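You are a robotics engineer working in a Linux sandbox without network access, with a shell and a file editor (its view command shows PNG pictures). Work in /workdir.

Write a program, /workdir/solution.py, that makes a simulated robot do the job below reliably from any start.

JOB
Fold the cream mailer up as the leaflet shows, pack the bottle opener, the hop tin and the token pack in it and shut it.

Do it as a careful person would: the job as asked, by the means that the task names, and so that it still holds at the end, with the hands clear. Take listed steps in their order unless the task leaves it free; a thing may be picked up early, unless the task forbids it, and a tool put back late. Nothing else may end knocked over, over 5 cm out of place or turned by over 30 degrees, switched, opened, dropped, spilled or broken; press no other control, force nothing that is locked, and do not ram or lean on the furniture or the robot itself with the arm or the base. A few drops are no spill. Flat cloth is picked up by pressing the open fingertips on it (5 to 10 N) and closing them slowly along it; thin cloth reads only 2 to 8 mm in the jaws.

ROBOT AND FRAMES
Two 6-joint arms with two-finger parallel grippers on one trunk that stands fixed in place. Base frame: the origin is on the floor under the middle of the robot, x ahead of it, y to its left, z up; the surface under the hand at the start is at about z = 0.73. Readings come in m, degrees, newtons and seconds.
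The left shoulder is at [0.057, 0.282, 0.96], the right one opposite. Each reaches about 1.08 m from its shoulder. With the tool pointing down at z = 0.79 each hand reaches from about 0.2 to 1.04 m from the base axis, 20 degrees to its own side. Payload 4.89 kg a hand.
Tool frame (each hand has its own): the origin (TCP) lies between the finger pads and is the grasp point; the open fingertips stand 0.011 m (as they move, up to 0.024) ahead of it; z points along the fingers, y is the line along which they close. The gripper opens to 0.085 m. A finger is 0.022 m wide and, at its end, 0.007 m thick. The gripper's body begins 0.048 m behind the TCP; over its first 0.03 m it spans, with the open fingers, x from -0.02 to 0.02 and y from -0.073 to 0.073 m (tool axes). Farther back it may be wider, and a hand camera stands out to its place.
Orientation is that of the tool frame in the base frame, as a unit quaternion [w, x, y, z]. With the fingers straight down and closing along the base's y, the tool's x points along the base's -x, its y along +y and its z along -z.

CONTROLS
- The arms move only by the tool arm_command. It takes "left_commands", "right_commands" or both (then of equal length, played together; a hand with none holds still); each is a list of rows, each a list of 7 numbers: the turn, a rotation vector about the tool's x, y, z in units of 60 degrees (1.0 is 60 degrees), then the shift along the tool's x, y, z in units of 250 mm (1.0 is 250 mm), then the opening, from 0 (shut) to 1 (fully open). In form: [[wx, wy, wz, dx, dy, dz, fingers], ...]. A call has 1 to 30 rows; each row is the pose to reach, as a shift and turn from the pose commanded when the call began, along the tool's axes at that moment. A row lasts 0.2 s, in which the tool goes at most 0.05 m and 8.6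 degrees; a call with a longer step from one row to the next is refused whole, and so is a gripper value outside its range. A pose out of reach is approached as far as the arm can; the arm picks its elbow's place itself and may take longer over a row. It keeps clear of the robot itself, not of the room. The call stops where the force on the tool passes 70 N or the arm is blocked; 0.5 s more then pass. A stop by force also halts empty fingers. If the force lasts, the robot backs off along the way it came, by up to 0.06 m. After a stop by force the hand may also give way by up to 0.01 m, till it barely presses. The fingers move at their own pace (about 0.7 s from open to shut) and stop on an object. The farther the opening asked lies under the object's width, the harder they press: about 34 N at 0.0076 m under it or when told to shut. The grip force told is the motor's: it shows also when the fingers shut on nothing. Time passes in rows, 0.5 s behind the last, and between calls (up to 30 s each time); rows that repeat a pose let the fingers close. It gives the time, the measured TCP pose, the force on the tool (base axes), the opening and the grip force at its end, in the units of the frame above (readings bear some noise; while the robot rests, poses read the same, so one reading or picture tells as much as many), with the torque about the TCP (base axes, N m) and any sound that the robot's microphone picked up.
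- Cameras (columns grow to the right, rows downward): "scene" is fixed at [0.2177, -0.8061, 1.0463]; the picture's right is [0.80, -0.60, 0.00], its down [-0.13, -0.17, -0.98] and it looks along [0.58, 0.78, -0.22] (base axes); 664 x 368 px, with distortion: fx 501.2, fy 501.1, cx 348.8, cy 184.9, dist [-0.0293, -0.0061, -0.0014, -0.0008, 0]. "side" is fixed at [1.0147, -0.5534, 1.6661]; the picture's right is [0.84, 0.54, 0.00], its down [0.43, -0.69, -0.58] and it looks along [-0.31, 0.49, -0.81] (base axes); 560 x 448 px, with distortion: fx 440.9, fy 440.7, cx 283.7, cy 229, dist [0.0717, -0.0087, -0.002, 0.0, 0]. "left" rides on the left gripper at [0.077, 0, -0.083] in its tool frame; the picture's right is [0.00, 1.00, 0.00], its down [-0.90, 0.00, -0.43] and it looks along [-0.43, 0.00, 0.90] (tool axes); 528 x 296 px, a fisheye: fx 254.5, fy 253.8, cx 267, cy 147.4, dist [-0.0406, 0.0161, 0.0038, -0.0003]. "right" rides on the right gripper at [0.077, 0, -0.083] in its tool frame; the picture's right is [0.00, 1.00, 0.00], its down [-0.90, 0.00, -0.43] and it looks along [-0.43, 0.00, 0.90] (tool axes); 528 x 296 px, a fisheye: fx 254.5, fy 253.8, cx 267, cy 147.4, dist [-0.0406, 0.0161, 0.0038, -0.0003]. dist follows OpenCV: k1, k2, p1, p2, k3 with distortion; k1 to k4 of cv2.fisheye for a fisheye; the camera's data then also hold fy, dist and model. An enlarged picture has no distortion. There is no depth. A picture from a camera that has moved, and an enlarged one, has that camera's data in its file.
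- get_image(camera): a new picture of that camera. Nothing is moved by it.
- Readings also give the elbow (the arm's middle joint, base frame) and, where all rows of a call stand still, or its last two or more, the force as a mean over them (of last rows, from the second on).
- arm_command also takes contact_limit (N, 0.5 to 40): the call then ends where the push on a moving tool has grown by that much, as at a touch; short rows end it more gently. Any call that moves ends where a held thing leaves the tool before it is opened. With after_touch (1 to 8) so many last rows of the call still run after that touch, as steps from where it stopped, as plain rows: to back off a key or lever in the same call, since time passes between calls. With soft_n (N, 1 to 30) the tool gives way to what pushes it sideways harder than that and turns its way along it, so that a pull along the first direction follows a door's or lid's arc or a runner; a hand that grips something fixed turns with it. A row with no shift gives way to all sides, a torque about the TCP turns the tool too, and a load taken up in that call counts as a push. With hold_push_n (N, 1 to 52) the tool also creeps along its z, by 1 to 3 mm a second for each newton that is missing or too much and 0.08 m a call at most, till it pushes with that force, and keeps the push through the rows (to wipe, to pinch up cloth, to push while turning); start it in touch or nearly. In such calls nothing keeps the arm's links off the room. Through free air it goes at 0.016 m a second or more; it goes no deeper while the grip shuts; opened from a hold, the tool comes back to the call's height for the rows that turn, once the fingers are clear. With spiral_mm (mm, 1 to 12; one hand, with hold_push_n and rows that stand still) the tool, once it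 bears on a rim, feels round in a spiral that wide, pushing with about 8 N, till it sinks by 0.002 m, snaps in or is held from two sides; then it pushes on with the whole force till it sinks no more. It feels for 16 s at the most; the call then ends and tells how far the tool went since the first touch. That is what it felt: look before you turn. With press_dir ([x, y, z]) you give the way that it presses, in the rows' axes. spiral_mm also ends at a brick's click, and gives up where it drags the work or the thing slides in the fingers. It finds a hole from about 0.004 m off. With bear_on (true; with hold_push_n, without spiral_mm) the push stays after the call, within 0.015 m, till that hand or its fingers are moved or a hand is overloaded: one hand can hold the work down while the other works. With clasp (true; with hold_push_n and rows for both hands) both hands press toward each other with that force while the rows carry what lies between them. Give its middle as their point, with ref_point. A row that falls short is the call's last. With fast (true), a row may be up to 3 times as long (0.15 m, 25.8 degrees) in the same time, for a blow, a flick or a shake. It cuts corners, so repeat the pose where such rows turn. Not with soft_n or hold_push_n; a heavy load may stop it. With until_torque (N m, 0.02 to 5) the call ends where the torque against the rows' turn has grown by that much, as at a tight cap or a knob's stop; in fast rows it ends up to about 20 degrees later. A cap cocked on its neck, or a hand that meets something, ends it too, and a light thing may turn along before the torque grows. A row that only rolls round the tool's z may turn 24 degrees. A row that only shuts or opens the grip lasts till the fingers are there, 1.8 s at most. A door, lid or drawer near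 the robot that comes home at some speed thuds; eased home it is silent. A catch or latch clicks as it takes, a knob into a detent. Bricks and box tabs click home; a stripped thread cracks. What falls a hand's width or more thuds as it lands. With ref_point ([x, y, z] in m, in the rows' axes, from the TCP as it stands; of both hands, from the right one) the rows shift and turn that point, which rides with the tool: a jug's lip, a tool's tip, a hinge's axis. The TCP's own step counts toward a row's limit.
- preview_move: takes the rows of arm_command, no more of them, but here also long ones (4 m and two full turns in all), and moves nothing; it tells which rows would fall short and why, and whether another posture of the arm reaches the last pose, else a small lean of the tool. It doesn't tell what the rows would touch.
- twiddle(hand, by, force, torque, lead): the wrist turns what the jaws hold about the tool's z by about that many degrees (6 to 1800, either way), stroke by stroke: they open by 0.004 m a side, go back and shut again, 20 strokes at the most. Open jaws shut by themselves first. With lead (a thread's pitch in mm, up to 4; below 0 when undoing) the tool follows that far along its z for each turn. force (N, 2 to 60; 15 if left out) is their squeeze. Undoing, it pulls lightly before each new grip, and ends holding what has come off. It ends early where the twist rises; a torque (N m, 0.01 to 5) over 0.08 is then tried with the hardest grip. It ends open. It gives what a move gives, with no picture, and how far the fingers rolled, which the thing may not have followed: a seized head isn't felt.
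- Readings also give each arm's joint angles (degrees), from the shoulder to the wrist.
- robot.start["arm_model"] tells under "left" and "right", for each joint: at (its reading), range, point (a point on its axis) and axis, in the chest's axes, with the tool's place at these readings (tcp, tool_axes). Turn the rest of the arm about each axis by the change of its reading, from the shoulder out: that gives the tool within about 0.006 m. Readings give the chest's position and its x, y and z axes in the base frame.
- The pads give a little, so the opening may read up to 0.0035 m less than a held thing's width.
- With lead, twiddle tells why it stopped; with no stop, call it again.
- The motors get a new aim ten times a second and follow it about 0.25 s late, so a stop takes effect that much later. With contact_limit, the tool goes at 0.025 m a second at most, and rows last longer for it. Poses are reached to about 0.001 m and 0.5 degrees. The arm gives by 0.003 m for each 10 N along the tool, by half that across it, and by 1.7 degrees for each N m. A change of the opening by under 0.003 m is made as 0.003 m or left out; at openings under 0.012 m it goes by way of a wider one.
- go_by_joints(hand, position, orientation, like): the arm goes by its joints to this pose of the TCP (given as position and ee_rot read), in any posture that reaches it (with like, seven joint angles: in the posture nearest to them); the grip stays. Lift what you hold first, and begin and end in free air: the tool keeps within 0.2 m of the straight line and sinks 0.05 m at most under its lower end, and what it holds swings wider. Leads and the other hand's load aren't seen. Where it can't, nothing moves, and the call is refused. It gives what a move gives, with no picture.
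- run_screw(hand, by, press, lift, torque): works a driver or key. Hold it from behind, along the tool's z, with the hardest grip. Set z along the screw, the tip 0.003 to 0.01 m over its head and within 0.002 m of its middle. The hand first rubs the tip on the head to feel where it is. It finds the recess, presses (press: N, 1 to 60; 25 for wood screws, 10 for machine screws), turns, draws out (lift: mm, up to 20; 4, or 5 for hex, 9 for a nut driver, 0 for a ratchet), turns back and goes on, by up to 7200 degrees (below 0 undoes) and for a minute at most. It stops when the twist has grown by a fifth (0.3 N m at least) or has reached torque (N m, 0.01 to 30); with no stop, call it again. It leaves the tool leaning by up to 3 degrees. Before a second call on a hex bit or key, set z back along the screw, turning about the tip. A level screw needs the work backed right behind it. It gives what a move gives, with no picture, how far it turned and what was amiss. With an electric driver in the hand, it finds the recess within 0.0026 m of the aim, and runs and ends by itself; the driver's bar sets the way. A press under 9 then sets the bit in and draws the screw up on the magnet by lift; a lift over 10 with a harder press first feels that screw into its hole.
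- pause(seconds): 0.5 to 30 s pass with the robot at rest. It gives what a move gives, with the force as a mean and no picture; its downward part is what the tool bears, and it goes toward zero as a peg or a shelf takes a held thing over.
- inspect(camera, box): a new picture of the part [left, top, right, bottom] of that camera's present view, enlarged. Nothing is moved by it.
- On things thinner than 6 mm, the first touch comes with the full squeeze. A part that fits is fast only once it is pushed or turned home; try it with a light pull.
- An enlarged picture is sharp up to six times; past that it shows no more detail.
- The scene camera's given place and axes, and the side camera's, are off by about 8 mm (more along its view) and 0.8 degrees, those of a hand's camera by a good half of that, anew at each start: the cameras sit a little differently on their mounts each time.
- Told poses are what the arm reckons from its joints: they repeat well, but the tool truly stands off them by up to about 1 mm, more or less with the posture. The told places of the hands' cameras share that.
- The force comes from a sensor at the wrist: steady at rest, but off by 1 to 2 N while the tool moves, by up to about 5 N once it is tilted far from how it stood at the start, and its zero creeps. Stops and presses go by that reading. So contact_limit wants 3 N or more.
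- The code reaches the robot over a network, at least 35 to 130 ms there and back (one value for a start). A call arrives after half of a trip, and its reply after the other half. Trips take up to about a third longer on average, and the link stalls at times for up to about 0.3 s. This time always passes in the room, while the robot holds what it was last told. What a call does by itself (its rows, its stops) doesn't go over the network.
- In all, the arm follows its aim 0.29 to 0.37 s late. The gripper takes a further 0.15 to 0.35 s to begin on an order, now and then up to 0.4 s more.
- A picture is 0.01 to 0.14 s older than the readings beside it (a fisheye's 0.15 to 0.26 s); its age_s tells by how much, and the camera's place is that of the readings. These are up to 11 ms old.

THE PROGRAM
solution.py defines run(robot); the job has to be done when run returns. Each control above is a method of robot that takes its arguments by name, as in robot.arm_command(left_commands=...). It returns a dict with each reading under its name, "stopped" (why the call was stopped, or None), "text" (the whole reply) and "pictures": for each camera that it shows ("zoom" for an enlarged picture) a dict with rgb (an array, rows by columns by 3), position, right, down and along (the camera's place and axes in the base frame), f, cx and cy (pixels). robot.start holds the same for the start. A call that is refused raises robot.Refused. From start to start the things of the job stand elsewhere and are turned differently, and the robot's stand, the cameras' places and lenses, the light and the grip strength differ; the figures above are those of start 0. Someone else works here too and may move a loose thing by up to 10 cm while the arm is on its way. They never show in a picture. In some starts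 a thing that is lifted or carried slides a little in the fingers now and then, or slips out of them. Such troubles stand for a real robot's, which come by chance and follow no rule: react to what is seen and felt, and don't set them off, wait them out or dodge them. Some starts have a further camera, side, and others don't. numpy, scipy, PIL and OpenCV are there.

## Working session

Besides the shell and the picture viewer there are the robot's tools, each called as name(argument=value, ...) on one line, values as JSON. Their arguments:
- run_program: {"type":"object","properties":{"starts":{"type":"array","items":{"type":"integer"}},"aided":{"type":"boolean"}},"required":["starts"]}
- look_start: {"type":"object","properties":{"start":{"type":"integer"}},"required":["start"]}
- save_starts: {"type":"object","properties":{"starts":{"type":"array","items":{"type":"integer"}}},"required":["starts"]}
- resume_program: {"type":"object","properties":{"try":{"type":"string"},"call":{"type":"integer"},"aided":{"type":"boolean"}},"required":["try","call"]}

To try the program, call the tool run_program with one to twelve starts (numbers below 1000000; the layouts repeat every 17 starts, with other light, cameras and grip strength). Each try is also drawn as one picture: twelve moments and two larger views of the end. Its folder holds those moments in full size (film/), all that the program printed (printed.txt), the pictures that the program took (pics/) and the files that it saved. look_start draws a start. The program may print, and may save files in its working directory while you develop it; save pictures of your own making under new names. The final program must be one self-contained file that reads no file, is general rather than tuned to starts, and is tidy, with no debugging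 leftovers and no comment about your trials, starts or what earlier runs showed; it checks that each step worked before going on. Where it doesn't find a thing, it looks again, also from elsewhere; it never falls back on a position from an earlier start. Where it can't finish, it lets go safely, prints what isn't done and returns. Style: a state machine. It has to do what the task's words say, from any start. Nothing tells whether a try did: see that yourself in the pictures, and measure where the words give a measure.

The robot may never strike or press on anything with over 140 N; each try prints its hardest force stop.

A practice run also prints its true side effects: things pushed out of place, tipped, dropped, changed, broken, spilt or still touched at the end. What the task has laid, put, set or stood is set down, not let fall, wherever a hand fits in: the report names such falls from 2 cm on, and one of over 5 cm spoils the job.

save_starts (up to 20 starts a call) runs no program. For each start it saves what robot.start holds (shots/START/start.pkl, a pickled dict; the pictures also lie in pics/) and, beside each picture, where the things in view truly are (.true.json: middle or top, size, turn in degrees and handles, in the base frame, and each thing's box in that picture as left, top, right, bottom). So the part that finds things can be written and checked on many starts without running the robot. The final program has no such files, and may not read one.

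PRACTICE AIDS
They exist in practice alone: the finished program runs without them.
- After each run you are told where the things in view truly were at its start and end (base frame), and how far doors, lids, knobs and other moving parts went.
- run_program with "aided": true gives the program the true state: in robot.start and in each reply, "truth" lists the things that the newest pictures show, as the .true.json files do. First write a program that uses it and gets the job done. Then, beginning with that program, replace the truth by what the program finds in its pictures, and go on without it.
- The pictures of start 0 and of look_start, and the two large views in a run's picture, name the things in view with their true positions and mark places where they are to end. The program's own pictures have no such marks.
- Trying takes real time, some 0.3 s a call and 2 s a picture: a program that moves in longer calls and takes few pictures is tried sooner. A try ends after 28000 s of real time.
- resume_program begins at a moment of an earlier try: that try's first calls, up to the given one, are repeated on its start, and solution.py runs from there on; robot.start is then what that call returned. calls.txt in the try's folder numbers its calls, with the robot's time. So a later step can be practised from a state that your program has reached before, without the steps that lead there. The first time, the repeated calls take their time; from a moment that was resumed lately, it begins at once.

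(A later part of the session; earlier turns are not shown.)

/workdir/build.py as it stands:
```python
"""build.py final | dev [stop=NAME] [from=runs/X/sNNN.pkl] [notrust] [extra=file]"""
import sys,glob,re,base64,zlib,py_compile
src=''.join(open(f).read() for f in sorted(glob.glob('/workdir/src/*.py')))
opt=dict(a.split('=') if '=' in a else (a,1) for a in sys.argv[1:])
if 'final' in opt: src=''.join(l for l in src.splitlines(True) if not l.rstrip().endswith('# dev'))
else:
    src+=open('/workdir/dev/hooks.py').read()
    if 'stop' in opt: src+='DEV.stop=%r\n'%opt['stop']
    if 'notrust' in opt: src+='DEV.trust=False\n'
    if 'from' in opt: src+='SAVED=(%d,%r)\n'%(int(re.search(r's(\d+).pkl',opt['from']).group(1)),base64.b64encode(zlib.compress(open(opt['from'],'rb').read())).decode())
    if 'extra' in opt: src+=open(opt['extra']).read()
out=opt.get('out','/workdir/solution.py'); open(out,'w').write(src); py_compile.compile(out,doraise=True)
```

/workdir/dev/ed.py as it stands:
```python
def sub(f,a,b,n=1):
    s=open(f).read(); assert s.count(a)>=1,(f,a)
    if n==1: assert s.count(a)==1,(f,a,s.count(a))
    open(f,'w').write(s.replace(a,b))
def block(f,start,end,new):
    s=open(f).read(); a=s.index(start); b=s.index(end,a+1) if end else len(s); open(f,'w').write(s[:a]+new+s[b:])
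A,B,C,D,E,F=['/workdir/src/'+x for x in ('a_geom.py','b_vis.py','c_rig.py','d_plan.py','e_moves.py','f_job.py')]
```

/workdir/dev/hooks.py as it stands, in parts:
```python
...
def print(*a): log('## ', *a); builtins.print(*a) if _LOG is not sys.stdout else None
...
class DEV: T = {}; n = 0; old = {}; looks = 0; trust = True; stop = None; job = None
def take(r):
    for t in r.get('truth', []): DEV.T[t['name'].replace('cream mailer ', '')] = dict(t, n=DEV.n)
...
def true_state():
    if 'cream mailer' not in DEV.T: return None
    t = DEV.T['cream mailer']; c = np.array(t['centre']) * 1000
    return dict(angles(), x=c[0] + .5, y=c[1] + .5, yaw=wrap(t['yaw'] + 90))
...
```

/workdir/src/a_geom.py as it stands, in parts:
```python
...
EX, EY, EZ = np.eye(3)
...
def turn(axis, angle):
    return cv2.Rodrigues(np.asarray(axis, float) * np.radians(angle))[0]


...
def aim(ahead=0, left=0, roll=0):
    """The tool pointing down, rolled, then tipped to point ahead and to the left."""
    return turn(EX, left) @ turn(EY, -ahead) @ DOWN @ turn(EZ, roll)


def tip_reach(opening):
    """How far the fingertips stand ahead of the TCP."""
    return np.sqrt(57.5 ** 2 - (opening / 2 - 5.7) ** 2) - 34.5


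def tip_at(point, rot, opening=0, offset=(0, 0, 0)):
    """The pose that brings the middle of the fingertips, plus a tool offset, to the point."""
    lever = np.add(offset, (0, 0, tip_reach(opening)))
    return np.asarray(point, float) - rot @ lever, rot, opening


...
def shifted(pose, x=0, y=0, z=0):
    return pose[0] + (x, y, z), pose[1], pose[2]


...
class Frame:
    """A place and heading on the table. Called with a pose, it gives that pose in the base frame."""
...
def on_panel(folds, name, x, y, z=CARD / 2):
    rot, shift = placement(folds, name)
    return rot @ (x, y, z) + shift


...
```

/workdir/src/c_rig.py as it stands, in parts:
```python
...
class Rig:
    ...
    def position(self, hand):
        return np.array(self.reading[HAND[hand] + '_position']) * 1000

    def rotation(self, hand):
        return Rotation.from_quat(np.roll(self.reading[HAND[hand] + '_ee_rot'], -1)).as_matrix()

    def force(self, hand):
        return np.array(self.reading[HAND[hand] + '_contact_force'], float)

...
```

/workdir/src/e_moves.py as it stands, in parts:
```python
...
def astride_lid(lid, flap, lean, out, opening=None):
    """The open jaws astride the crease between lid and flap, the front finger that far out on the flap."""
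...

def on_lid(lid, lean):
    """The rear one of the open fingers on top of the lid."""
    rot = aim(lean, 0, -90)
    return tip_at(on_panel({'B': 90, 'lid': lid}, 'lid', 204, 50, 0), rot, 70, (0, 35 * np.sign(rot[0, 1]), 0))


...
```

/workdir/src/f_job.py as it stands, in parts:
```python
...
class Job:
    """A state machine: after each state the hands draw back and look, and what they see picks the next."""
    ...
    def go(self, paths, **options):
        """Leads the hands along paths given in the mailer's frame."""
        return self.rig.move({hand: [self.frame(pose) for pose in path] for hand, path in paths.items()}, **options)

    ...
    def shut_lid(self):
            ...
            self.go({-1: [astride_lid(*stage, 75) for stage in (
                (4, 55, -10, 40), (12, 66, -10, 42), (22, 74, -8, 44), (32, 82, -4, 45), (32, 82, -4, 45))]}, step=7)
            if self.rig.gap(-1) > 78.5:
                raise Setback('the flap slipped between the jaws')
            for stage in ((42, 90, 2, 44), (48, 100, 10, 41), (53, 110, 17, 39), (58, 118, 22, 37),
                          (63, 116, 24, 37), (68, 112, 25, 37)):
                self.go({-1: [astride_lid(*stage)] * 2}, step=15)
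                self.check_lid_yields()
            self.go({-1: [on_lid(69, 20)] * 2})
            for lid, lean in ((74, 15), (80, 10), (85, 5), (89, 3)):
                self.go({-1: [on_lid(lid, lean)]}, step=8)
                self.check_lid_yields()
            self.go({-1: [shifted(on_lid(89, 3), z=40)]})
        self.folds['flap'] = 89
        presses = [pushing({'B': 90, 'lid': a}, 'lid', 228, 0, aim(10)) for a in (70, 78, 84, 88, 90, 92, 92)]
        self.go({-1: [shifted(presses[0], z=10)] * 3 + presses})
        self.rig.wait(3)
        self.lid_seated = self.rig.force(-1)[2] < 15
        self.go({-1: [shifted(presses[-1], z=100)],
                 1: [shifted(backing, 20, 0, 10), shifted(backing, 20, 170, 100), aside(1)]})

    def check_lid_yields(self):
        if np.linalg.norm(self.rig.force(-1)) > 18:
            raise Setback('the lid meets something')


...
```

resume_program(try="062_start509", call=282, aided=true)

```text
start 509: the program ran to its end; ended at 535 s after 4 calls; force stops 0; side effects: gift lid is still touched; gift flap is still touched; picture: runs/065_start509/film.png
truly, at the start (base frame, m): cream mailer middle [0.673, 0.059, 0.731], turned -61.0 degrees; bottle opener middle [0.698, 0.429, 0.739], turned -13.0 degrees; cream mailer inside top [0.677, 0.061, 0.733], turned -61.0 degrees; hop tin middle [0.848, 0.42, 0.739], turned -122.0 degrees; token pack middle [0.704, -0.313, 0.739], turned 86.0 degrees; cream mailer right front ear middle [0.654, -0.097, 0.731], turned to -0.0 degrees (shut 90.0, open 0.0); cream mailer front wall middle [0.592, 0.014, 0.731], turned to 0.0 degrees (shut 90.0, open 0.0); cream mailer left inner wall middle [0.575, 0.238, 0.731], turned to 0.0 degrees (shut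 90.0, open 0.0); cream mailer right outer wall middle [0.738, -0.059, 0.731], turned to 0.0 degrees (shut 90.0, open 0.0); cream mailer right wall top middle [0.755, -0.09, 0.731], turned to 0.0 degrees (shut 90.0, open 0.0); cream mailer left wall top middle [0.592, 0.208, 0.731], turned to 0.0 degrees (shut 90.0, open 0.0); cream mailer right inner wall middle [0.771, -0.12, 0.731], turned to 0.0 degrees (shut 90.0, open 0.0); cream mailer left outer wall middle [0.608, 0.177, 0.731], turned to 0.0 degrees (shut 90.0, open 0.0); cream mailer left back ear middle [0.692, 0.215, 0.731], turned to 0.0 degrees (shut 90.0, open 0.0); cream mailer left front ear middle [0.532, 0.127, 0.731], turned to -0.0 degrees (shut 90.0, open 0.0); cream mailer left lid wing middle [0.78, 0.249, 0.731], turned to 0.0 degrees (shut 90.0, open 0.0)
truly, at the end (base frame, m): cream mailer middle [0.606, -0.003, 0.731], turned -89.0 degrees; bottle opener middle [0.643, -0.002, 0.742], turned -89.0 degrees; hop tin middle [0.584, 0.056, 0.742], turned -115.0 degrees; token pack middle [0.589, -0.03, 0.742], turned 92.0 degrees; cream mailer tuck flap middle [0.546, -0.004, 0.82], turned to 89.6 degrees (shut 90.0, open 0.0); cream mailer left lid wing middle [0.6, 0.088, 0.799], turned to 91.4 degrees (shut 90.0, open 0.0); cream mailer lid middle [0.612, -0.003, 0.82], turned to 63.4 degrees (shut 90.0, open 0.0); cream mailer left wall top middle [0.605, 0.097, 0.795], turned to 83.5 degrees (shut 90.0, open 0.0); cream mailer front wall middle [0.544, -0.004, 0.763], turned to 89.3 degrees (shut 90.0, open 0.0); cream mailer left inner wall middle [0.605, 0.093, 0.764], turned to 95.8 degrees (shut 90.0, open 0.0); cream mailer left outer wall middle [0.605, 0.101, 0.763], turned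 to 89.6 degrees (shut 90.0, open 0.0); cream mailer back wall middle [0.667, -0.002, 0.763], turned to 91.2 degrees (shut 90.0, open 0.0); cream mailer right lid wing middle [0.603, -0.094, 0.799], turned to 92.0 degrees (shut 90.0, open 0.0); cream mailer right wall top middle [0.608, -0.103, 0.795], turned to 85.7 degrees (shut 90.0, open 0.0); cream mailer right inner wall middle [0.608, -0.099, 0.764], turned to 93.7 degrees (shut 90.0, open 0.0); cream mailer right outer wall middle [0.608, -0.107, 0.763], turned to 89.6 degrees (shut 90.0, open 0.0)
truly, parts that move: cream mailer right front ear turns from 90 (shut) to 0 (open) degrees: -0 at the start, -0 to -0 on the way, -0 at the end; cream mailer front wall turns from 90 (shut) to 0 (open) degrees: 0 at the start, 0 to 89.4 on the way, 89.3 at the end; cream mailer left inner wall turns from 90 (shut) to 0 (open) degrees: 0 at the start, 0 to 95.8 on the way, 95.8 at the end; cream mailer right outer wall turns from 90 (shut) to 0 (open) degrees: 0 at the start, 0 to 89.6 on the way, 89.6 at the end; cream mailer right wall top turns from 90 (shut) to 0 (open) degrees: 0 at the start, 0 to 85.7 on the way, 85.7 at the end; cream mailer left wall top turns from 90 (shut) to 0 (open) degrees: 0 at the start, 0 to 83.5 on the way, 83.5 at the end; cream mailer right inner wall turns from 90 (shut) to 0 (open) degrees: 0 at the start, 0 to 93.7 on the way, 93.7 at the end; cream mailer left outer wall turns from 90 (shut) to 0 (open) degrees: 0 at the start, 0 to 89.6 on the way, 89.6 at the end
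{'stopped': None, 'clock': 534.7, 'left_position': [0.6893, 0.0899, 0.7917], 'left_contact_force': [0.6, -0.3, -1.1], 'left_opening': 0.0, 'left_grasp_force': 26.7, 'right_position': [0.5627, 0.0465, 0.8267], 'right_contact_force': [1.1, 0.2, 1.2], 'right_opening': 0.0718, 'right_grasp_force': 2.6, 'chest position': [0.0002, 0.0, 0.96]}
F=89.3 B=91.2 lid=63.4 flap=89.6 oL=89.6 tL=83.5 iL=95.8 wL=91.4 oR=89.6 tR=85.7 iR=93.7 wR=92.0 x=606.5 y=-2.5 yaw=1.0 0
bottle opener [0.643, -0.002, 0.742] -89.0 0
hop tin [0.584, 0.056, 0.742] -115.0 0
token pack [0.589, -0.03, 0.742] 92.0 0
```

resume_program(try="062_start509", call=280, aided=true)

```text
start 509: the program ran to its end; ended at 532 s after 4 calls; force stops 0; side effects: gift back is still touched; gift flap is still touched; picture: runs/066_start509/film.png
truly, at the start (base frame, m): cream mailer middle [0.673, 0.059, 0.731], turned -61.0 degrees; bottle opener middle [0.698, 0.429, 0.739], turned -13.0 degrees; cream mailer inside top [0.677, 0.061, 0.733], turned -61.0 degrees; hop tin middle [0.848, 0.42, 0.739], turned -122.0 degrees; token pack middle [0.704, -0.313, 0.739], turned 86.0 degrees; cream mailer right front ear middle [0.654, -0.097, 0.731], turned to -0.0 degrees (shut 90.0, open 0.0); cream mailer front wall middle [0.592, 0.014, 0.731], turned to 0.0 degrees (shut 90.0, open 0.0); cream mailer left inner wall middle [0.575, 0.238, 0.731], turned to 0.0 degrees (shut 90.0, open 0.0); cream mailer right outer wall middle [0.738, -0.059, 0.731], turned to 0.0 degrees (shut 90.0, open 0.0); cream mailer right wall top middle [0.755, -0.09, 0.731], turned to 0.0 degrees (shut 90.0, open 0.0); cream mailer left wall top middle [0.592, 0.208, 0.731], turned to 0.0 degrees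 (shut 90.0, open 0.0); cream mailer right inner wall middle [0.771, -0.12, 0.731], turned to 0.0 degrees (shut 90.0, open 0.0); cream mailer left outer wall middle [0.608, 0.177, 0.731], turned to 0.0 degrees (shut 90.0, open 0.0); cream mailer left back ear middle [0.692, 0.215, 0.731], turned to 0.0 degrees (shut 90.0, open 0.0); cream mailer left front ear middle [0.532, 0.127, 0.731], turned to -0.0 degrees (shut 90.0, open 0.0); cream mailer left lid wing middle [0.78, 0.249, 0.731], turned to 0.0 degrees (shut 90.0, open 0.0)
truly, at the end (base frame, m): cream mailer middle [0.614, -0.003, 0.731], turned -89.0 degrees; hop tin middle [0.592, 0.055, 0.742], turned -115.0 degrees; token pack middle [0.597, -0.03, 0.742], turned 92.0 degrees; cream mailer tuck flap middle [0.566, -0.004, 0.822], turned to 113.8 degrees (shut 90.0, open 0.0); cream mailer left lid wing middle [0.607, 0.088, 0.802], turned to 91.4 degrees (shut 90.0, open 0.0); cream mailer lid middle [0.621, -0.003, 0.822], turned to 61.2 degrees (shut 90.0, open 0.0); cream mailer left wall top middle [0.612, 0.097, 0.795], turned to 83.5 degrees (shut 90.0, open 0.0); cream mailer left inner wall middle [0.612, 0.093, 0.764], turned to 95.8 degrees (shut 90.0, open 0.0); cream mailer left outer wall middle [0.612, 0.1, 0.763], turned to 89.6 degrees (shut 90.0, open 0.0); cream mailer front wall middle [0.552, -0.004, 0.763], turned to 89.4 degrees (shut 90.0, open 0.0); cream mailer back wall middle [0.675, -0.002, 0.763], turned to 91.2 degrees (shut 90.0, open 0.0); cream mailer right lid wing middle [0.611, -0.094, 0.802], turned to 92.0 degrees (shut 90.0, open 0.0); cream mailer right wall top middle [0.616, -0.103, 0.795], turned to 85.7 degrees (shut 90.0, open 0.0); cream mailer right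 inner wall middle [0.616, -0.099, 0.764], turned to 93.7 degrees (shut 90.0, open 0.0); cream mailer right front ear middle [0.581, -0.104, 0.762], turned to 89.5 degrees (shut 90.0, open 0.0); cream mailer right outer wall middle [0.616, -0.107, 0.763], turned to 89.6 degrees (shut 90.0, open 0.0)
truly, parts that move: cream mailer right front ear turns from 90 (shut) to 0 (open) degrees: -0 at the start, -0 to 89.5 on the way, 89.5 at the end; cream mailer front wall turns from 90 (shut) to 0 (open) degrees: 0 at the start, 0 to 89.4 on the way, 89.4 at the end; cream mailer left inner wall turns from 90 (shut) to 0 (open) degrees: 0 at the start, 0 to 95.8 on the way, 95.8 at the end; cream mailer right outer wall turns from 90 (shut) to 0 (open) degrees: 0 at the start, 0 to 89.6 on the way, 89.6 at the end; cream mailer right wall top turns from 90 (shut) to 0 (open) degrees: 0 at the start, 0 to 85.7 on the way, 85.7 at the end; cream mailer left wall top turns from 90 (shut) to 0 (open) degrees: 0 at the start, 0 to 83.5 on the way, 83.5 at the end; cream mailer right inner wall turns from 90 (shut) to 0 (open) degrees: 0 at the start, 0 to 93.7 on the way, 93.7 at the end; cream mailer left outer wall turns from 90 (shut) to 0 (open) degrees: 0 at the start, 0 to 89.6 on the way, 89.6 at the end
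{'stopped': None, 'clock': 531.9, 'left_position': [0.6902, 0.0905, 0.7924], 'left_contact_force': [3.8, 0.3, -0.3], 'left_opening': 0.0, 'left_grasp_force': 23.1, 'right_position': [0.5767, 0.0466, 0.8397], 'right_contact_force': [-3.7, 0.3, 1.7], 'right_opening': 0.0474, 'right_grasp_force': 1.7, 'chest position': [0.0001, 0.0, 0.96]}
F=89.4 B=91.2 lid=61.1 flap=113.8 oL=89.6 tL=83.5 iL=95.8 wL=91.4 eFR=89.5 oR=89.6 tR=85.7 iR=93.7 wR=92.0 x=614.5 y=-2.5 yaw=1.0 0
bottle opener [0.651, -0.002, 0.742] -89.0 0
hop tin [0.592, 0.055, 0.742] -115.0 0
token pack [0.597, -0.03, 0.742] 92.0 0
```

```bash
cd /workdir; ls runs/065_start509/pics | tail; ls runs/062_start509/pics | tail -5
```

```text
327_left.json
327_left.png
328_right.json
328_right.png
329_scene.json
329_scene.png
330_side.json
330_side.png
360_right.png
362_left.json
362_left.png
363_right.json
363_right.png
```

```bash
cd /workdir; for r in $(ls -d runs/05[89]_* runs/063_* runs/06[01]_*); do if grep -q shut_lid $r/log.txt 2>/dev/null; then echo $r; grep "shut_lid:" $r/log.txt | sed -n 8,16p | cut -d' ' -f4- ; fi; done 2>/dev/null | head -90; python3 - <<'E'
import sys; sys.path.insert(0,'/workdir/dev')
exec(''.join(open(f'/workdir/src/{f}').read() for f in ('a_geom.py','b_vis.py','c_rig.py','d_plan.py','e_moves.py')))
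np.set_printoptions(precision=1,suppress=True)
def fingers(p):
    tip=p[0]+p[1][:,2]*tip_reach(p[2]); c=p[1][:,1]*np.sign(p[1][0,1])
    return (tip-c*p[2]/2)[[0,2]], (tip+c*p[2]/2)[[0,2]], round(p[2],1), p[0][[0,2]]
for s in ((42, 90, 2, 44), (48, 100, 10, 41), (53, 110, 17, 39), (58, 118, 22, 37),(63, 116, 24, 37), (68, 112, 25, 37)): print(s,*fingers(astride_lid(*s)))
for s in ((69,20),(74, 15), (80, 10), (85, 5), (89, 3)): print(s,*fingers(on_lid(*s)))
E
```

```text
runs/058_start396
| lid=58 flap=114 | 564,35,1,1 t0 | L2,0,0 R-4,-1,3 o0.0/43.9 
| lid=63 | 564,35,1,1 t0 | L2,1,0 R-4,-2,3 o0.0/43.9 
| lid=68 flap=109 | 564,35,1,1 t0 | L2,1,0 R-3,0,2 o0.0/50.9 
| flap=103 | 562,35,1,1 t0 | L0,0,-1 R0,0,0 o0.0/70.8 
| lid=70 | 562,35,1,1 t0 | L0,0,0 R0,0,3 o0.0/71.3 
| lid=77 flap=100 | 562,35,1,1 t0 | L0,1,-1 R0,0,2 o0.0/71.3 
| lid=83 flap=96 | 562,35,1,1 t0 | L0,0,-1 R0,0,3 o0.0/70.8 
| lid=87 flap=92 | 562,35,1,1 t0 | L0,0,-1 R0,-1,2 o0.0/70.8 
|  | 562,35,1,1 t0 | L0,1,0 R0,0,0 o0.0/70.8 
runs/058_start398
| lid=62 flap=114 | 616,4,1,1 t0 | L1,-2,1 R-6,-1,3 o0.0/44.4 
| lid=67 | 616,4,1,1 t0 | L1,-2,1 R-5,0,2 o0.0/44.4 
| lid=70 flap=107 | 616,4,1,1 t0 | L1,-2,1 R-3,0,2 o0.0/50.8 
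| flap=102 | 614,5,1,2 t0 | L-1,-1,0 R0,0,0 o0.0/69.9 
| lid=73 | 614,5,1,2 t0 | L-1,-2,0 R1,0,2 o0.0/70.8 
| lid=78 flap=99 | 614,4,1,2 t0 | L-1,-2,0 R0,-1,5 o0.0/71.3 
| wR=93 | 614,4,1,2 t0 | L-1,-1,0 R2,0,13 o0.0/73.6 
|  | 614,4,1,2 t0 | L-1,-1,0 R7,0,18 o0.0/76.8 
|  | 614,4,1,2 t0 | L-2,-2,0 R0,0,0 o0.0/75.7 
runs/058_start409
| lid=60 flap=121 | 626,-49,1,0 t0 | L3,0,0 R-5,0,3 o0.0/44.4 
| lid=62 | 626,-49,1,0 t0 | L2,-1,0 R-4,0,1 o0.0/44.0 
| lid=65 flap=113 | 626,-49,1,0 t0 | L3,0,0 R-4,0,2 o0.0/51.2 
| flap=104 | 620,-50,1,0 t0 | L0,-1,0 R0,0,0 o0.0/70.0 
| lid=69 | 620,-50,1,1 t0 | L0,-1,0 R0,0,3 o0.0/70.8 
| lid=76 flap=100 | 620,-50,1,1 t0 | L0,-1,-1 R-1,0,2 o0.0/70.4 
| lid=83 flap=96 | 620,-50,1,1 t0 | L0,-1,0 R-1,0,1 o0.0/70.0 
| lid=87 flap=92 | 620,-50,1,1 t0 | L0,0,-1 R0,0,2 o0.0/70.4 
|  | 620,-50,1,1 t0 | L0,-1,0 R0,0,0 o0.0/70.0 
runs/058_start413
| lid=58 flap=114 | 564,35,1,1 t0 | L-1,5,3 R-4,1,2 o0.0/44.4 
| lid=63 | 564,35,1,1 t0 | L-1,5,3 R-4,-1,1 o0.0/44.0 
| lid=66 flap=109 | 564,35,1,1 t0 | L-1,5,3 R-2,-1,1 o0.0/50.4 
| lid=69 flap=103 | 559,35,1,1 t0 | L-4,4,2 R0,0,0 o0.0/70.4 
|  | 559,35,1,1 t0 | L-4,4,2 R2,0,2 o0.0/71.2 
| lid=76 flap=100 | 558,35,1,1 t0 | L-4,4,2 R0,0,2 o0.0/70.8 
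| lid=83 flap=96 | 558,35,1,1 t0 | L-4,4,2 R0,1,2 o0.0/70.8 
| lid=87 flap=92 | 558,35,1,1 t0 | L-4,4,2 R0,0,2 o0.0/70.8 
|  | 558,35,1,1 t0 | L-4,5,2 R0,0,0 o0.0/70.4 
runs/058_start414
| lid=59 flap=116 | 566,-5,1,1 t0 | L3,0,0 R-3,0,3 o0.0/43.7 
| lid=62 flap=113 | 566,-5,1,1 t0 | L3,0,0 R-2,0,1 o0.0/46.7 
| lid=66 flap=110 | 566,-5,1,1 t0 | L3,0,0 R-3,-1,2 o0.0/51.3 
| lid=70 flap=103 | 560,-5,1,1 t0 | L0,0,-1 R0,0,0 o0.0/69.9 
|  | 560,-5,1,1 t0 | L0,0,-1 R0,0,3 o0.0/69.9 
| lid=78 flap=99 | 560,-5,1,1 t0 | L0,0,-1 R1,0,2 o0.0/70.3 
| lid=83 flap=96 | 560,-5,1,1 t0 | L0,0,-1 R0,-1,3 o0.0/69.9 
| lid=88 flap=91 | 560,-5,1,1 t0 | L0,0,-1 R0,0,2 o0.0/69.9 
|  | 560,-5,1,1 t0 | L0,0,-1 R0,0,0 o0.0/69.9 
runs/058_start415
| lid=59 flap=117 | 617,-2,1,1 t0 | L3,0,0 R-4,1,2 o0.0/44.1 
| lid=62 flap=114 | 617,-2,1,1 t0 | L3,0,0 R-2,1,0 o0.0/47.1 
| lid=65 flap=112 | 617,-2,1,1 t0 | L2,0,0 R-1,2,0 o0.0/50.7 
| flap=104 | 613,-3,1,1 t0 | L0,0,0 R0,0,0 o0.0/70.5 
| lid=69 | 612,-3,1,1 t0 | L0,0,0 R1,1,2 o0.0/70.8 
| lid=76 flap=100 | 612,-3,1,1 t0 | L0,0,0 R0,0,3 o0.0/70.5 
| lid=82 flap=97 | 612,-3,1,1 t0 | L0,0,0 R0,0,3 o0.0/70.8 
| lid=87 flap=92 | 612,-3,1,1 t0 | L0,0,0 R0,0,2 o0.0/70.5 
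|  | 612,-3,1,1 t0 | L0,0,0 R0,0,0 o0.0/70.5 
runs/058_start426
| lid=60 flap=116 | 615,51,1,1 t0 | L1,0,0 R-4,1,4 o0.0/43.6 
| lid=65 flap=113 | 615,51,1,1 t0 | L1,0,0 R-3,0,4 o0.0/47.2 
| lid=70 flap=109 | 615,51,1,1 t0 | L1,0,0 R-3,0,3 o0.0/50.5 
| lid=73 flap=102 | 609,52,1,2 t0 | L-2,0,0 R0,0,1 o0.0/70.3 
|  | 609,52,1,2 t0 | L-1,0,0 R0,0,1 o0.0/70.3 
| lid=77 flap=100 | 609,52,1,2 t0 | L-1,0,0 R0,1,4 o0.0/70.9 
| lid=84 flap=96 | 609,52,1,2 t0 | L-1,0,0 R0,0,4 o0.0/70.9 
| lid=88 flap=92 | 609,52,1,2 t0 | L-1,-1,0 R0,0,3 o0.0/70.9 
|  | 609,52,1,2 t0 | L-2,0,0 R0,0,0 o0.0/70.3 
runs/058_start430
| lid=58 flap=113 | 582,-9,1,0 t0 | L0,2,1 R-5,0,3 o0.0/43.5 
| lid=62 | 582,-9,1,0 t0 | L0,2,1 R-3,1,3 o0.0/46.4 
| lid=66 flap=108 | 582,-9,1,0 t0 | L0,2,1 R-4,0,3 o0.0/51.3 
| lid=68 flap=103 | 579,-10,1,0 t0 | L-2,2,1 R0,0,0 o0.0/69.9 
| lid=71 | 579,-10,1,1 t0 | L-2,2,1 R1,0,4 o0.0/70.5 
| lid=77 flap=100 | 579,-10,1,1 t0 | L-2,2,1 R0,0,2 o0.0/70.5 
| lid=83 flap=96 | 579,-10,1,1 t0 | L-2,2,1 R0,0,2 o0.0/69.9 
| lid=88 flap=92 | 579,-10,1,1 t0 | L-2,2,1 R0,0,3 o0.0/69.9 
|  | 579,-10,1,1 t0 | L-1,2,1 R0,0,0 o0.0/69.9 
runs/058_start432
| flap=117 | 622,0,1,0 t0 | L4,0,4 R-4,0,3 o0.0/43.9 
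| lid=60 | 622,0,1,0 t0 | L4,1,4 R-2,0,4 o0.0/46.5 
| lid=65 flap=112 | 622,0,1,0 t0 | L4,1,4 R-3,1,4 o0.0/51.2 
| flap=104 | 618,-1,1,1 t0 | L1,1,3 R0,0,1 o0.0/70.0 
| lid=70 | 618,-1,1,1 t0 | L1,0,3 R0,0,3 o0.0/70.3 
| lid=77 flap=100 | 617,0,1,1 t0 | L1,0,3 R0,1,3 o0.0/70.3 
| lid=84 flap=95 | 617,0,1,1 t0 | L1,0,3 R0,0,2 o0.0/70.3 
| lid=88 flap=91 | 617,0,1,1 t0 | L1,1,3 R-1,0,2 o0.0/70.0 
|  | 617,0,1,1 t0 | L1,0,3 R-1,0,0 o0.0/70.0 
(42, 90, 2, 44) [-52.1 124.9] [  7.3 127. ] 59.4 [-23.  143.7]
(48, 100, 10, 41) [-50.2 110.4] [  2.5 119.7] 53.5 [-27.2 133.8]
(53, 110, 17, 39) [-46.7  99.5] [ -1.  113.4] 47.8 [-29.7 125.6]
(58, 118, 22, 37) [-43.8  90.9] [ -3.9 107.1] 43.1 [-31.6 118.3]
(63, 116, 24, 37) [-47.   81.7] [ -5.4 100.2] 45.6 [-34.5 109.6]
(68, 112, 25, 37) [-50.7  72.2] [-5.6 93.2] 49.7 [-36.5 100.5]
(69, 20) [-77.9  70.3] [-12.1  94.3] 70 [-50.1  96.4]
(74, 15) [-82.   69.6] [-14.4  87.8] 70 [-52.1  93.2]
(80, 10) [-85.4  67.5] [-16.4  79.7] 70 [-53.5  88.4]
(85, 5) [-87.2  66.7] [-17.5  72.8] 70 [-53.6  84.7]
(89, 3) [-87.8  63.6] [-17.9  67.3] 70 [-53.6  80.4]
```

resume_program(try="062_start509", call=281, aided=true)

```text
start 509: the program ran to its end; ended at 534 s after 4 calls; force stops 0; side effects: gift back is still touched; gift lid is still touched; gift flap is still touched; picture: runs/067_start509/film.png
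truly, at the start (base frame, m): cream mailer middle [0.673, 0.059, 0.731], turned -61.0 degrees; bottle opener middle [0.698, 0.429, 0.739], turned -13.0 degrees; cream mailer inside top [0.677, 0.061, 0.733], turned -61.0 degrees; hop tin middle [0.848, 0.42, 0.739], turned -122.0 degrees; token pack middle [0.704, -0.313, 0.739], turned 86.0 degrees; cream mailer right front ear middle [0.654, -0.097, 0.731], turned to -0.0 degrees (shut 90.0, open 0.0); cream mailer front wall middle [0.592, 0.014, 0.731], turned to 0.0 degrees (shut 90.0, open 0.0); cream mailer left inner wall middle [0.575, 0.238, 0.731], turned to 0.0 degrees (shut 90.0, open 0.0); cream mailer right outer wall middle [0.738, -0.059, 0.731], turned to 0.0 degrees (shut 90.0, open 0.0); cream mailer right wall top middle [0.755, -0.09, 0.731], turned to 0.0 degrees (shut 90.0, open 0.0); cream mailer left wall top middle [0.592, 0.208, 0.731], turned to 0.0 degrees (shut 90.0, open 0.0); cream mailer right inner wall middle [0.771, -0.12, 0.731], turned to 0.0 degrees (shut 90.0, open 0.0); cream mailer left outer wall middle [0.608, 0.177, 0.731], turned to 0.0 degrees (shut 90.0, open 0.0); cream mailer left back ear middle [0.692, 0.215, 0.731], turned to 0.0 degrees (shut 90.0, open 0.0); cream mailer left front ear middle [0.532, 0.127, 0.731], turned to -0.0 degrees (shut 90.0, open 0.0); cream mailer left lid wing middle [0.78, 0.249, 0.731], turned to 0.0 degrees (shut 90.0, open 0.0)
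truly, at the end (base frame, m): cream mailer middle [0.614, -0.003, 0.731], turned -89.0 degrees; hop tin middle [0.592, 0.055, 0.742], turned -115.0 degrees; cream mailer tuck flap middle [0.564, -0.004, 0.815], turned to 112.5 degrees (shut 90.0, open 0.0); cream mailer left lid wing middle [0.607, 0.088, 0.798], turned to 91.4 degrees (shut 90.0, open 0.0); cream mailer lid middle [0.619, -0.003, 0.819], turned to 64.7 degrees (shut 90.0, open 0.0); cream mailer left wall top middle [0.612, 0.097, 0.795], turned to 83.5 degrees (shut 90.0, open 0.0); cream mailer left inner wall middle [0.612, 0.093, 0.764], turned to 95.8 degrees (shut 90.0, open 0.0); cream mailer left outer wall middle [0.611, 0.1, 0.763], turned to 89.6 degrees (shut 90.0, open 0.0); cream mailer front wall middle [0.552, -0.004, 0.763], turned to 89.4 degrees (shut 90.0, open 0.0); cream mailer back wall middle [0.674, -0.002, 0.763], turned to 91.2 degrees (shut 90.0, open 0.0); cream mailer right lid wing middle [0.611, -0.094, 0.798], turned to 92.0 degrees (shut 90.0, open 0.0); cream mailer right wall top middle [0.616, -0.103, 0.795], turned to 85.7 degrees (shut 90.0, open 0.0); cream mailer right inner wall middle [0.616, -0.099, 0.764], turned to 93.7 degrees (shut 90.0, open 0.0); cream mailer right front ear middle [0.581, -0.104, 0.762], turned to 89.5 degrees (shut 90.0, open 0.0); cream mailer right outer wall middle [0.616, -0.107, 0.763], turned to 89.6 degrees (shut 90.0, open 0.0)
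truly, parts that move: cream mailer right front ear turns from 90 (shut) to 0 (open) degrees: -0 at the start, -0 to 89.5 on the way, 89.5 at the end; cream mailer front wall turns from 90 (shut) to 0 (open) degrees: 0 at the start, 0 to 89.4 on the way, 89.4 at the end; cream mailer left inner wall turns from 90 (shut) to 0 (open) degrees: 0 at the start, 0 to 95.8 on the way, 95.8 at the end; cream mailer right outer wall turns from 90 (shut) to 0 (open) degrees: 0 at the start, 0 to 89.6 on the way, 89.6 at the end; cream mailer right wall top turns from 90 (shut) to 0 (open) degrees: 0 at the start, 0 to 85.7 on the way, 85.7 at the end; cream mailer left wall top turns from 90 (shut) to 0 (open) degrees: 0 at the start, 0 to 83.5 on the way, 83.5 at the end; cream mailer right inner wall turns from 90 (shut) to 0 (open) degrees: 0 at the start, 0 to 93.7 on the way, 93.7 at the end; cream mailer left outer wall turns from 90 (shut) to 0 (open) degrees: 0 at the start, 0 to 89.6 on the way, 89.6 at the end
{'stopped': None, 'clock': 533.6, 'left_position': [0.69, 0.0904, 0.7923], 'left_contact_force': [3.0, 0.3, 0.2], 'left_opening': 0.0, 'left_grasp_force': 23.1, 'right_position': [0.5759, 0.0471, 0.8305], 'right_contact_force': [-2.4, 1.6, 1.6], 'right_opening': 0.0522, 'right_grasp_force': 4.0, 'chest position': [0.0001, 0.0, 0.96]}
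F=89.4 B=91.2 lid=64.7 flap=112.5 oL=89.6 tL=83.5 iL=95.8 wL=91.4 eFR=89.5 oR=89.6 tR=85.7 iR=93.7 wR=92.0 x=614.5 y=-2.5 yaw=1.0 0
bottle opener [0.65, -0.002, 0.742] -89.0 0
hop tin [0.592, 0.055, 0.742] -115.0 0
token pack [0.596, -0.03, 0.742] 92.0 0
```

```bash
cd /workdir; sed -n 305,335p runs/062_start507/calls.txt | tr '\n' ';'; cat runs/062_start507/printed.txt
```

```text
305 561.1 s arm_command;306 562.1 s arm_command;307 565.6 s arm_command;308 565.7 s get_image;309 565.7 s get_image;310 572.5 s arm_command;311 574.0 s arm_command;312 576.0 s arm_command;313 580.3 s arm_command;314 581.6 s arm_command;315 582.7 s arm_command;316 584.4 s arm_command;317 586.1 s arm_command;318 587.2 s arm_command;319 589.0 s arm_command;320 590.0 s arm_command;321 590.9 s arm_command;322 591.8 s arm_command;323 592.7 s arm_command;324 593.6 s arm_command;325 594.6 s arm_command;326 599.3 s arm_command;327 602.8 s pause;328 606.7 s arm_command;329 608.6 s arm_command;330 608.6 s get_image;331 608.7 s get_image;332 615.8 s arm_command;333 617.2 s arm_command;334 619.3 s arm_command;335 623.6 s arm_command;pack ['bottle opener']: stopped in row 5 (left hand): the held thing left the tool; the commanded pose is now the measured one
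pack ['token pack']: the jaws missed it
shut_lid []: the lid meets something
Not done: shutting the lid
```

resume_program(try="062_start507", call=319, aided=true)

```text
start 507: the program ran to its end; ended at 589 s after 4 calls; force stops 0; side effects: gift back is still touched; gift lid is still touched; gift flap is still touched; picture: runs/068_start507/film.png
truly, at the start (base frame, m): cream mailer middle [0.745, 0.015, 0.731], turned -128.0 degrees; bottle opener middle [0.691, 0.363, 0.739], turned 135.0 degrees; cream mailer inside top [0.748, 0.013, 0.733], turned -128.0 degrees; hop tin middle [0.604, 0.194, 0.739], turned -126.0 degrees; token pack middle [0.815, -0.507, 0.739], turned -147.0 degrees; cream mailer right inner wall middle [0.62, -0.146, 0.731], turned to 0.0 degrees (shut 90.0, open 0.0); cream mailer right wall top middle [0.641, -0.119, 0.731], turned to 0.0 degrees (shut 90.0, open 0.0); cream mailer right back ear middle [0.74, -0.141, 0.731], turned to 0.0 degrees (shut 90.0, open 0.0); cream mailer right outer wall middle [0.663, -0.092, 0.731], turned to 0.0 degrees (shut 90.0, open 0.0); cream mailer right lid wing middle [0.822, -0.189, 0.731], turned to 0.0 degrees (shut 90.0, open 0.0); cream mailer right front ear middle [0.595, -0.03, 0.731], turned to -0.0 degrees (shut 90.0, open 0.0); cream mailer left front ear middle [0.75, 0.172, 0.731], turned to -0.0 degrees (shut 90.0, open 0.0); cream mailer back wall middle [0.819, -0.041, 0.731], turned to -0.0 degrees (shut 90.0, open 0.0); cream mailer left inner wall middle [0.869, 0.177, 0.731], turned to 0.0 degrees (shut 90.0, open 0.0); cream mailer left wall top middle [0.849, 0.15, 0.731], turned to 0.0 degrees (shut 90.0, open 0.0); cream mailer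 lid middle [0.891, -0.097, 0.731], turned to -0.0 degrees (shut 90.0, open 0.0)
truly, at the end (base frame, m): cream mailer middle [0.624, -0.077, 0.731], turned -90.0 degrees; token pack middle [0.606, -0.104, 0.742], turned -90.0 degrees; cream mailer tuck flap middle [0.574, -0.078, 0.813], turned to 110.9 degrees (shut 90.0, open 0.0); cream mailer left lid wing middle [0.619, 0.014, 0.797], turned to 90.4 degrees (shut 90.0, open 0.0); cream mailer lid middle [0.629, -0.077, 0.818], turned to 65.6 degrees (shut 90.0, open 0.0); cream mailer left wall top middle [0.624, 0.023, 0.795], turned to 89.0 degrees (shut 90.0, open 0.0); cream mailer left inner wall middle [0.624, 0.019, 0.764], turned to 90.3 degrees (shut 90.0, open 0.0); cream mailer left outer wall middle [0.624, 0.026, 0.763], turned to 89.6 degrees (shut 90.0, open 0.0); cream mailer front wall middle [0.563, -0.078, 0.763], turned to 89.4 degrees (shut 90.0, open 0.0); cream mailer back wall middle [0.685, -0.077, 0.763], turned to 91.2 degrees (shut 90.0, open 0.0); cream mailer right lid wing middle [0.62, -0.169, 0.797], turned to 91.6 degrees (shut 90.0, open 0.0); cream mailer right wall top middle [0.625, -0.178, 0.794], turned to 92.9 degrees (shut 90.0, open 0.0); cream mailer right front ear middle [0.591, -0.178, 0.762], turned to 89.5 degrees (shut 90.0, open 0.0); cream mailer right inner wall middle [0.625, -0.174, 0.763], turned to 86.5 degrees (shut 90.0, open 0.0); cream mailer right outer wall middle [0.625, -0.181, 0.763], turned to 89.6 degrees (shut 90.0, open 0.0)
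truly, parts that move: cream mailer right inner wall turns from 90 (shut) to 0 (open) degrees: 0 at the start, 0 to 109.8 on the way, 86.5 at the end; cream mailer right wall top turns from 90 (shut) to 0 (open) degrees: 0 at the start, 0 to 99.5 on the way, 92.9 at the end; cream mailer right back ear turns from 90 (shut) to 0 (open) degrees: 0 at the start, -48 to 142.5 on the way, 89.5 at the end; cream mailer right outer wall turns from 90 (shut) to 0 (open) degrees: 0 at the start, 0 to 90.4 on the way, 89.6 at the end; cream mailer right lid wing turns from 90 (shut) to 0 (open) degrees: 0 at the start, 0 to 160.3 on the way, 91.6 at the end; cream mailer right front ear turns from 90 (shut) to 0 (open) degrees: -0 at the start, -13.1 to 144.7 on the way, 89.5 at the end; cream mailer left front ear turns from 90 (shut) to 0 (open) degrees: -0 at the start, -13.1 to 144.8 on the way, 89.5 at the end; cream mailer back wall turns from 90 (shut) to 0 (open) degrees: -0 at the start, -0.4 to 153 on the way, 91.2 at the end
{'stopped': None, 'clock': 589.0, 'left_position': [0.7025, 0.0157, 0.7922], 'left_contact_force': [1.4, 0.0, 1.2], 'left_opening': 0.0, 'left_grasp_force': 10.9, 'right_position': [0.5867, -0.0274, 0.8322], 'right_contact_force': [0.5, 1.7, 3.1], 'right_opening': 0.0496, 'right_grasp_force': 4.7, 'chest position': [-0.0002, -0.0001, 0.9598]}
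F=89.4 B=91.2 lid=65.6 flap=111.0 eFL=89.5 eBL=89.6 oL=89.6 tL=89.0 iL=90.3 wL=90.4 eFR=89.5 oR=89.6 tR=92.9 iR=86.5 wR=91.6 x=624.5 y=-76.5 yaw=0.0 0
bottle opener [0.663, -0.08, 0.742] -90.0 0
hop tin [0.606, -0.019, 0.742] -127.0 0
token pack [0.606, -0.104, 0.742] -90.0 0
```

```bash
cd /workdir; cat > /tmp/e.py <<'E'
exec(open('/workdir/dev/ed.py').read())
sub(E,'''def on_lid(lid, lean):
    """The rear one of the open fingers on top of the lid."""
    rot = aim(lean, 0, -90)
    return tip_at(on_panel({'B': 90, 'lid': lid}, 'lid', 204, 50, 0), rot, 70, (0, 35 * np.sign(rot[0, 1]), 0))
''','''def on_lid(lid, lean, opening):
    """The rear one of the open fingers on top of the lid."""
    rot = aim(lean, 0, -90)
    point = on_panel({'B': 90, 'lid': lid}, 'lid', 196, 50, 0)
    return tip_at(point, rot, opening, (0, opening / 2 * np.sign(rot[0, 1]), 0))
''')
sub(F,'''            self.go({-1: [on_lid(69, 20)] * 2})
            for lid, lean in ((74, 15), (80, 10), (85, 5), (89, 3)):
                self.go({-1: [on_lid(lid, lean)]}, step=8)
                self.check_lid_yields()
            self.go({-1: [shifted(on_lid(89, 3), z=40)]})
''','''            for stage in ((73, 16, 53), (77, 10, 57), (81, 6, 61), (85, 3, 65), (89, 1, 65)):
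                self.go({-1: [on_lid(*stage)] * 2}, step=8)
                self.check_lid_yields()
            self.go({-1: [shifted(on_lid(89, 1, 65), z=40)]})
''')
E
python3 /tmp/e.py; cat > dev/x_trans.py <<'E'

def run(robot):
    job = DEV.job = Job(robot); take(robot.start); self = job
    take(robot.get_image(camera='left')); take(robot.get_image(camera='right'))
    s = true_state(); p = astride_lid(68, 112, 25, 37); R = self.rig.rotation(-1) @ p[1].T; yaw = np.degrees(np.arctan2(R[1, 0], R[0, 0]))
    o = self.rig.position(-1) - turn(EZ, yaw) @ p[0]; job.frame = Frame(o[0], o[1], yaw)
    builtins.print('frame error', o[0] - s['x'], o[1] - s['y'], yaw - s['yaw'], o[2])
    for stage in ((73, 16, 53), (77, 10, 57), (81, 6, 61), (85, 3, 65), (89, 1, 65)):
        self.go({-1: [on_lid(*stage)] * 2}, step=8)
        s = true_state(); builtins.print(stage, 'lid %.1f flap %.1f x %.1f' % (s['lid'], s['flap'], s['x']), self.rig.force(-1))
    self.go({-1: [shifted(on_lid(89, 1, 65), z=40)]})
    s = true_state(); builtins.print('lid %.1f flap %.1f x %.1f' % (s['lid'], s['flap'], s['x']), self.rig.force(-1))
E
python3 build.py dev notrust extra=dev/x_trans.py
```

```text
(no output)
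```

resume_program(try="062_start507", call=319, aided=true)

```text
start 507: the program ran to its end; ended at 598 s after 8 calls; force stops 0; side effects: none; picture: runs/069_start507/film.png
truly, at the start (base frame, m): cream mailer middle [0.745, 0.015, 0.731], turned -128.0 degrees; bottle opener middle [0.691, 0.363, 0.739], turned 135.0 degrees; cream mailer inside top [0.748, 0.013, 0.733], turned -128.0 degrees; hop tin middle [0.604, 0.194, 0.739], turned -126.0 degrees; token pack middle [0.815, -0.507, 0.739], turned -147.0 degrees; cream mailer right inner wall middle [0.62, -0.146, 0.731], turned to 0.0 degrees (shut 90.0, open 0.0); cream mailer right wall top middle [0.641, -0.119, 0.731], turned to 0.0 degrees (shut 90.0, open 0.0); cream mailer right back ear middle [0.74, -0.141, 0.731], turned to 0.0 degrees (shut 90.0, open 0.0); cream mailer right outer wall middle [0.663, -0.092, 0.731], turned to 0.0 degrees (shut 90.0, open 0.0); cream mailer right lid wing middle [0.822, -0.189, 0.731], turned to 0.0 degrees (shut 90.0, open 0.0); cream mailer right front ear middle [0.595, -0.03, 0.731], turned to -0.0 degrees (shut 90.0, open 0.0); cream mailer left front ear middle [0.75, 0.172, 0.731], turned to -0.0 degrees (shut 90.0, open 0.0); cream mailer back wall middle [0.819, -0.041, 0.731], turned to -0.0 degrees (shut 90.0, open 0.0); cream mailer left inner wall middle [0.869, 0.177, 0.731], turned to 0.0 degrees (shut 90.0, open 0.0); cream mailer left wall top middle [0.849, 0.15, 0.731], turned to 0.0 degrees (shut 90.0, open 0.0); cream mailer lid middle [0.891, -0.097, 0.731], turned to -0.0 degrees (shut 90.0, open 0.0)
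truly, at the end (base frame, m): cream mailer left wall top middle [0.622, 0.023, 0.795], turned to 89.0 degrees (shut 90.0, open 0.0); cream mailer left lid wing middle [0.621, 0.015, 0.772], turned to 90.4 degrees (shut 90.0, open 0.0); cream mailer left inner wall middle [0.622, 0.019, 0.764], turned to 90.3 degrees (shut 90.0, open 0.0); cream mailer left outer wall middle [0.622, 0.026, 0.763], turned to 89.6 degrees (shut 90.0, open 0.0); cream mailer lid middle [0.624, -0.077, 0.795], turned to 88.1 degrees (shut 90.0, open 0.0); cream mailer back wall middle [0.684, -0.076, 0.763], turned to 91.1 degrees (shut 90.0, open 0.0); cream mailer tuck flap middle [0.565, -0.078, 0.768], turned to 91.5 degrees (shut 90.0, open 0.0); cream mailer front wall middle [0.562, -0.078, 0.763], turned to 89.3 degrees (shut 90.0, open 0.0); cream mailer right wall top middle [0.625, -0.177, 0.794], turned to 92.8 degrees (shut 90.0, open 0.0); cream mailer right lid wing middle [0.624, -0.169, 0.772], turned to 91.6 degrees (shut 90.0, open 0.0); cream mailer right front ear middle [0.59, -0.178, 0.762], turned to 89.5 degrees (shut 90.0, open 0.0); cream mailer right inner wall middle [0.625, -0.174, 0.763], turned to 86.5 degrees (shut 90.0, open 0.0); cream mailer right outer wall middle [0.625, -0.181, 0.763], turned to 89.6 degrees (shut 90.0, open 0.0)
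truly, parts that move: cream mailer right inner wall turns from 90 (shut) to 0 (open) degrees: 0 at the start, 0 to 86.5 on the way, 86.5 at the end; cream mailer right wall top turns from 90 (shut) to 0 (open) degrees: 0 at the start, 0 to 92.9 on the way, 92.8 at the end; cream mailer right back ear turns from 90 (shut) to 0 (open) degrees: 0 at the start, 0 to 0 on the way, 0 at the end; cream mailer right outer wall turns from 90 (shut) to 0 (open) degrees: 0 at the start, 0 to 89.6 on the way, 89.6 at the end; cream mailer right lid wing turns from 90 (shut) to 0 (open) degrees: 0 at the start, 0 to 91.6 on the way, 91.6 at the end; cream mailer right front ear turns from 90 (shut) to 0 (open) degrees: -0 at the start, -0 to 89.5 on the way, 89.5 at the end; cream mailer left front ear turns from 90 (shut) to 0 (open) degrees: -0 at the start, -0 to -0 on the way, -0 at the end; cream mailer back wall turns from 90 (shut) to 0 (open) degrees: -0 at the start, -0 to 91.2 on the way, 91.1 at the end
frame error -1.3735210269816207 -0.9504040888560183 -0.07920618242702496 731.6610462508094
(73, 16, 53) lid 71.5 flap 102.1 x 624.5 [-0.7  2.   3.6]
(77, 10, 57) lid 75.1 flap 100.8 x 624.5 [1.6 0.1 2. ]
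(81, 6, 61) lid 79.1 flap 98.6 x 624.5 [-1.1 -0.3  3. ]
(85, 3, 65) lid 83.6 flap 95.4 x 623.5 [-1.2 -0.8  2.6]
(89, 1, 65) lid 88.1 flap 91.5 x 623.5 [-0.8  0.1  2.7]
lid 88.1 flap 91.5 x 623.5 [-0.1 -0.1 -0.4]
```

resume_program(try="062_start509", call=281, aided=true)

```text
start 509: the program ran to its end; ended at 542 s after 8 calls; force stops 0; side effects: none; picture: runs/070_start509/film.png
truly, at the start (base frame, m): cream mailer middle [0.673, 0.059, 0.731], turned -61.0 degrees; bottle opener middle [0.698, 0.429, 0.739], turned -13.0 degrees; cream mailer inside top [0.677, 0.061, 0.733], turned -61.0 degrees; hop tin middle [0.848, 0.42, 0.739], turned -122.0 degrees; token pack middle [0.704, -0.313, 0.739], turned 86.0 degrees; cream mailer right front ear middle [0.654, -0.097, 0.731], turned to -0.0 degrees (shut 90.0, open 0.0); cream mailer front wall middle [0.592, 0.014, 0.731], turned to 0.0 degrees (shut 90.0, open 0.0); cream mailer left inner wall middle [0.575, 0.238, 0.731], turned to 0.0 degrees (shut 90.0, open 0.0); cream mailer right outer wall middle [0.738, -0.059, 0.731], turned to 0.0 degrees (shut 90.0, open 0.0); cream mailer right wall top middle [0.755, -0.09, 0.731], turned to 0.0 degrees (shut 90.0, open 0.0); cream mailer left wall top middle [0.592, 0.208, 0.731], turned to 0.0 degrees (shut 90.0, open 0.0); cream mailer right inner wall middle [0.771, -0.12, 0.731], turned to 0.0 degrees (shut 90.0, open 0.0); cream mailer left outer wall middle [0.608, 0.177, 0.731], turned to 0.0 degrees (shut 90.0, open 0.0); cream mailer left back ear middle [0.692, 0.215, 0.731], turned to 0.0 degrees (shut 90.0, open 0.0); cream mailer left front ear middle [0.532, 0.127, 0.731], turned to -0.0 degrees (shut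 90.0, open 0.0); cream mailer left lid wing middle [0.78, 0.249, 0.731], turned to 0.0 degrees (shut 90.0, open 0.0)
truly, at the end (base frame, m): cream mailer middle [0.612, -0.003, 0.731], turned -89.0 degrees; bottle opener middle [0.649, -0.002, 0.742], turned -89.0 degrees; cream mailer inside top [0.616, -0.003, 0.733], turned -89.0 degrees; hop tin middle [0.59, 0.055, 0.742], turned -115.0 degrees; token pack middle [0.595, -0.03, 0.742], turned 92.0 degrees; cream mailer left wall top middle [0.609, 0.098, 0.795], turned to 83.5 degrees (shut 90.0, open 0.0); cream mailer left lid wing middle [0.609, 0.089, 0.771], turned to 91.4 degrees (shut 90.0, open 0.0); cream mailer left inner wall middle [0.61, 0.094, 0.764], turned to 95.8 degrees (shut 90.0, open 0.0); cream mailer left outer wall middle [0.609, 0.101, 0.763], turned to 89.6 degrees (shut 90.0, open 0.0); cream mailer lid middle [0.612, -0.003, 0.795], turned to 88.5 degrees (shut 90.0, open 0.0); cream mailer back wall middle [0.673, -0.001, 0.763], turned to 91.2 degrees (shut 90.0, open 0.0); cream mailer tuck flap middle [0.553, -0.004, 0.767], turned to 91.1 degrees (shut 90.0, open 0.0); cream mailer front wall middle [0.55, -0.004, 0.763], turned to 89.2 degrees (shut 90.0, open 0.0); cream mailer right wall top middle [0.615, -0.103, 0.795], turned to 85.7 degrees (shut 90.0, open 0.0); cream mailer right lid wing middle [0.614, -0.094, 0.771], turned to 92.0 degrees (shut 90.0, open 0.0); cream mailer right front ear middle [0.58, -0.104, 0.762], turned to 89.5 degrees (shut 90.0, open 0.0)
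truly, parts that move: cream mailer right front ear turns from 90 (shut) to 0 (open) degrees: -0 at the start, -0 to 89.5 on the way, 89.5 at the end; cream mailer front wall turns from 90 (shut) to 0 (open) degrees: 0 at the start, 0 to 89.4 on the way, 89.2 at the end; cream mailer left inner wall turns from 90 (shut) to 0 (open) degrees: 0 at the start, 0 to 95.8 on the way, 95.8 at the end; cream mailer right outer wall turns from 90 (shut) to 0 (open) degrees: 0 at the start, 0 to 0 on the way, 0 at the end; cream mailer right wall top turns from 90 (shut) to 0 (open) degrees: 0 at the start, 0 to 85.7 on the way, 85.7 at the end; cream mailer left wall top turns from 90 (shut) to 0 (open) degrees: 0 at the start, 0 to 83.5 on the way, 83.5 at the end; cream mailer right inner wall turns from 90 (shut) to 0 (open) degrees: 0 at the start, 0 to 93.7 on the way, 93.7 at the end; cream mailer left outer wall turns from 90 (shut) to 0 (open) degrees: 0 at the start, 0 to 89.6 on the way, 89.6 at the end
frame error -1.9815971054255215 -0.3101581772702602 -0.8591910698437082 729.9610462508093
(73, 16, 53) lid 68.9 flap 103.2 x 613.5 [-2.   0.1  3.3]
(77, 10, 57) lid 75.5 flap 100.6 x 613.5 [-0.4  0.   2.6]
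(81, 6, 61) lid 80.1 flap 97.9 x 612.5 [-0.2  1.5  2.6]
(85, 3, 65) lid 83.7 flap 95.3 x 612.5 [0.  0.2 3. ]
(89, 1, 65) lid 88.5 flap 91.1 x 612.5 [-0.5  0.   3.3]
lid 88.5 flap 91.1 x 612.5 [-1.1  0.7 -0.5]
```

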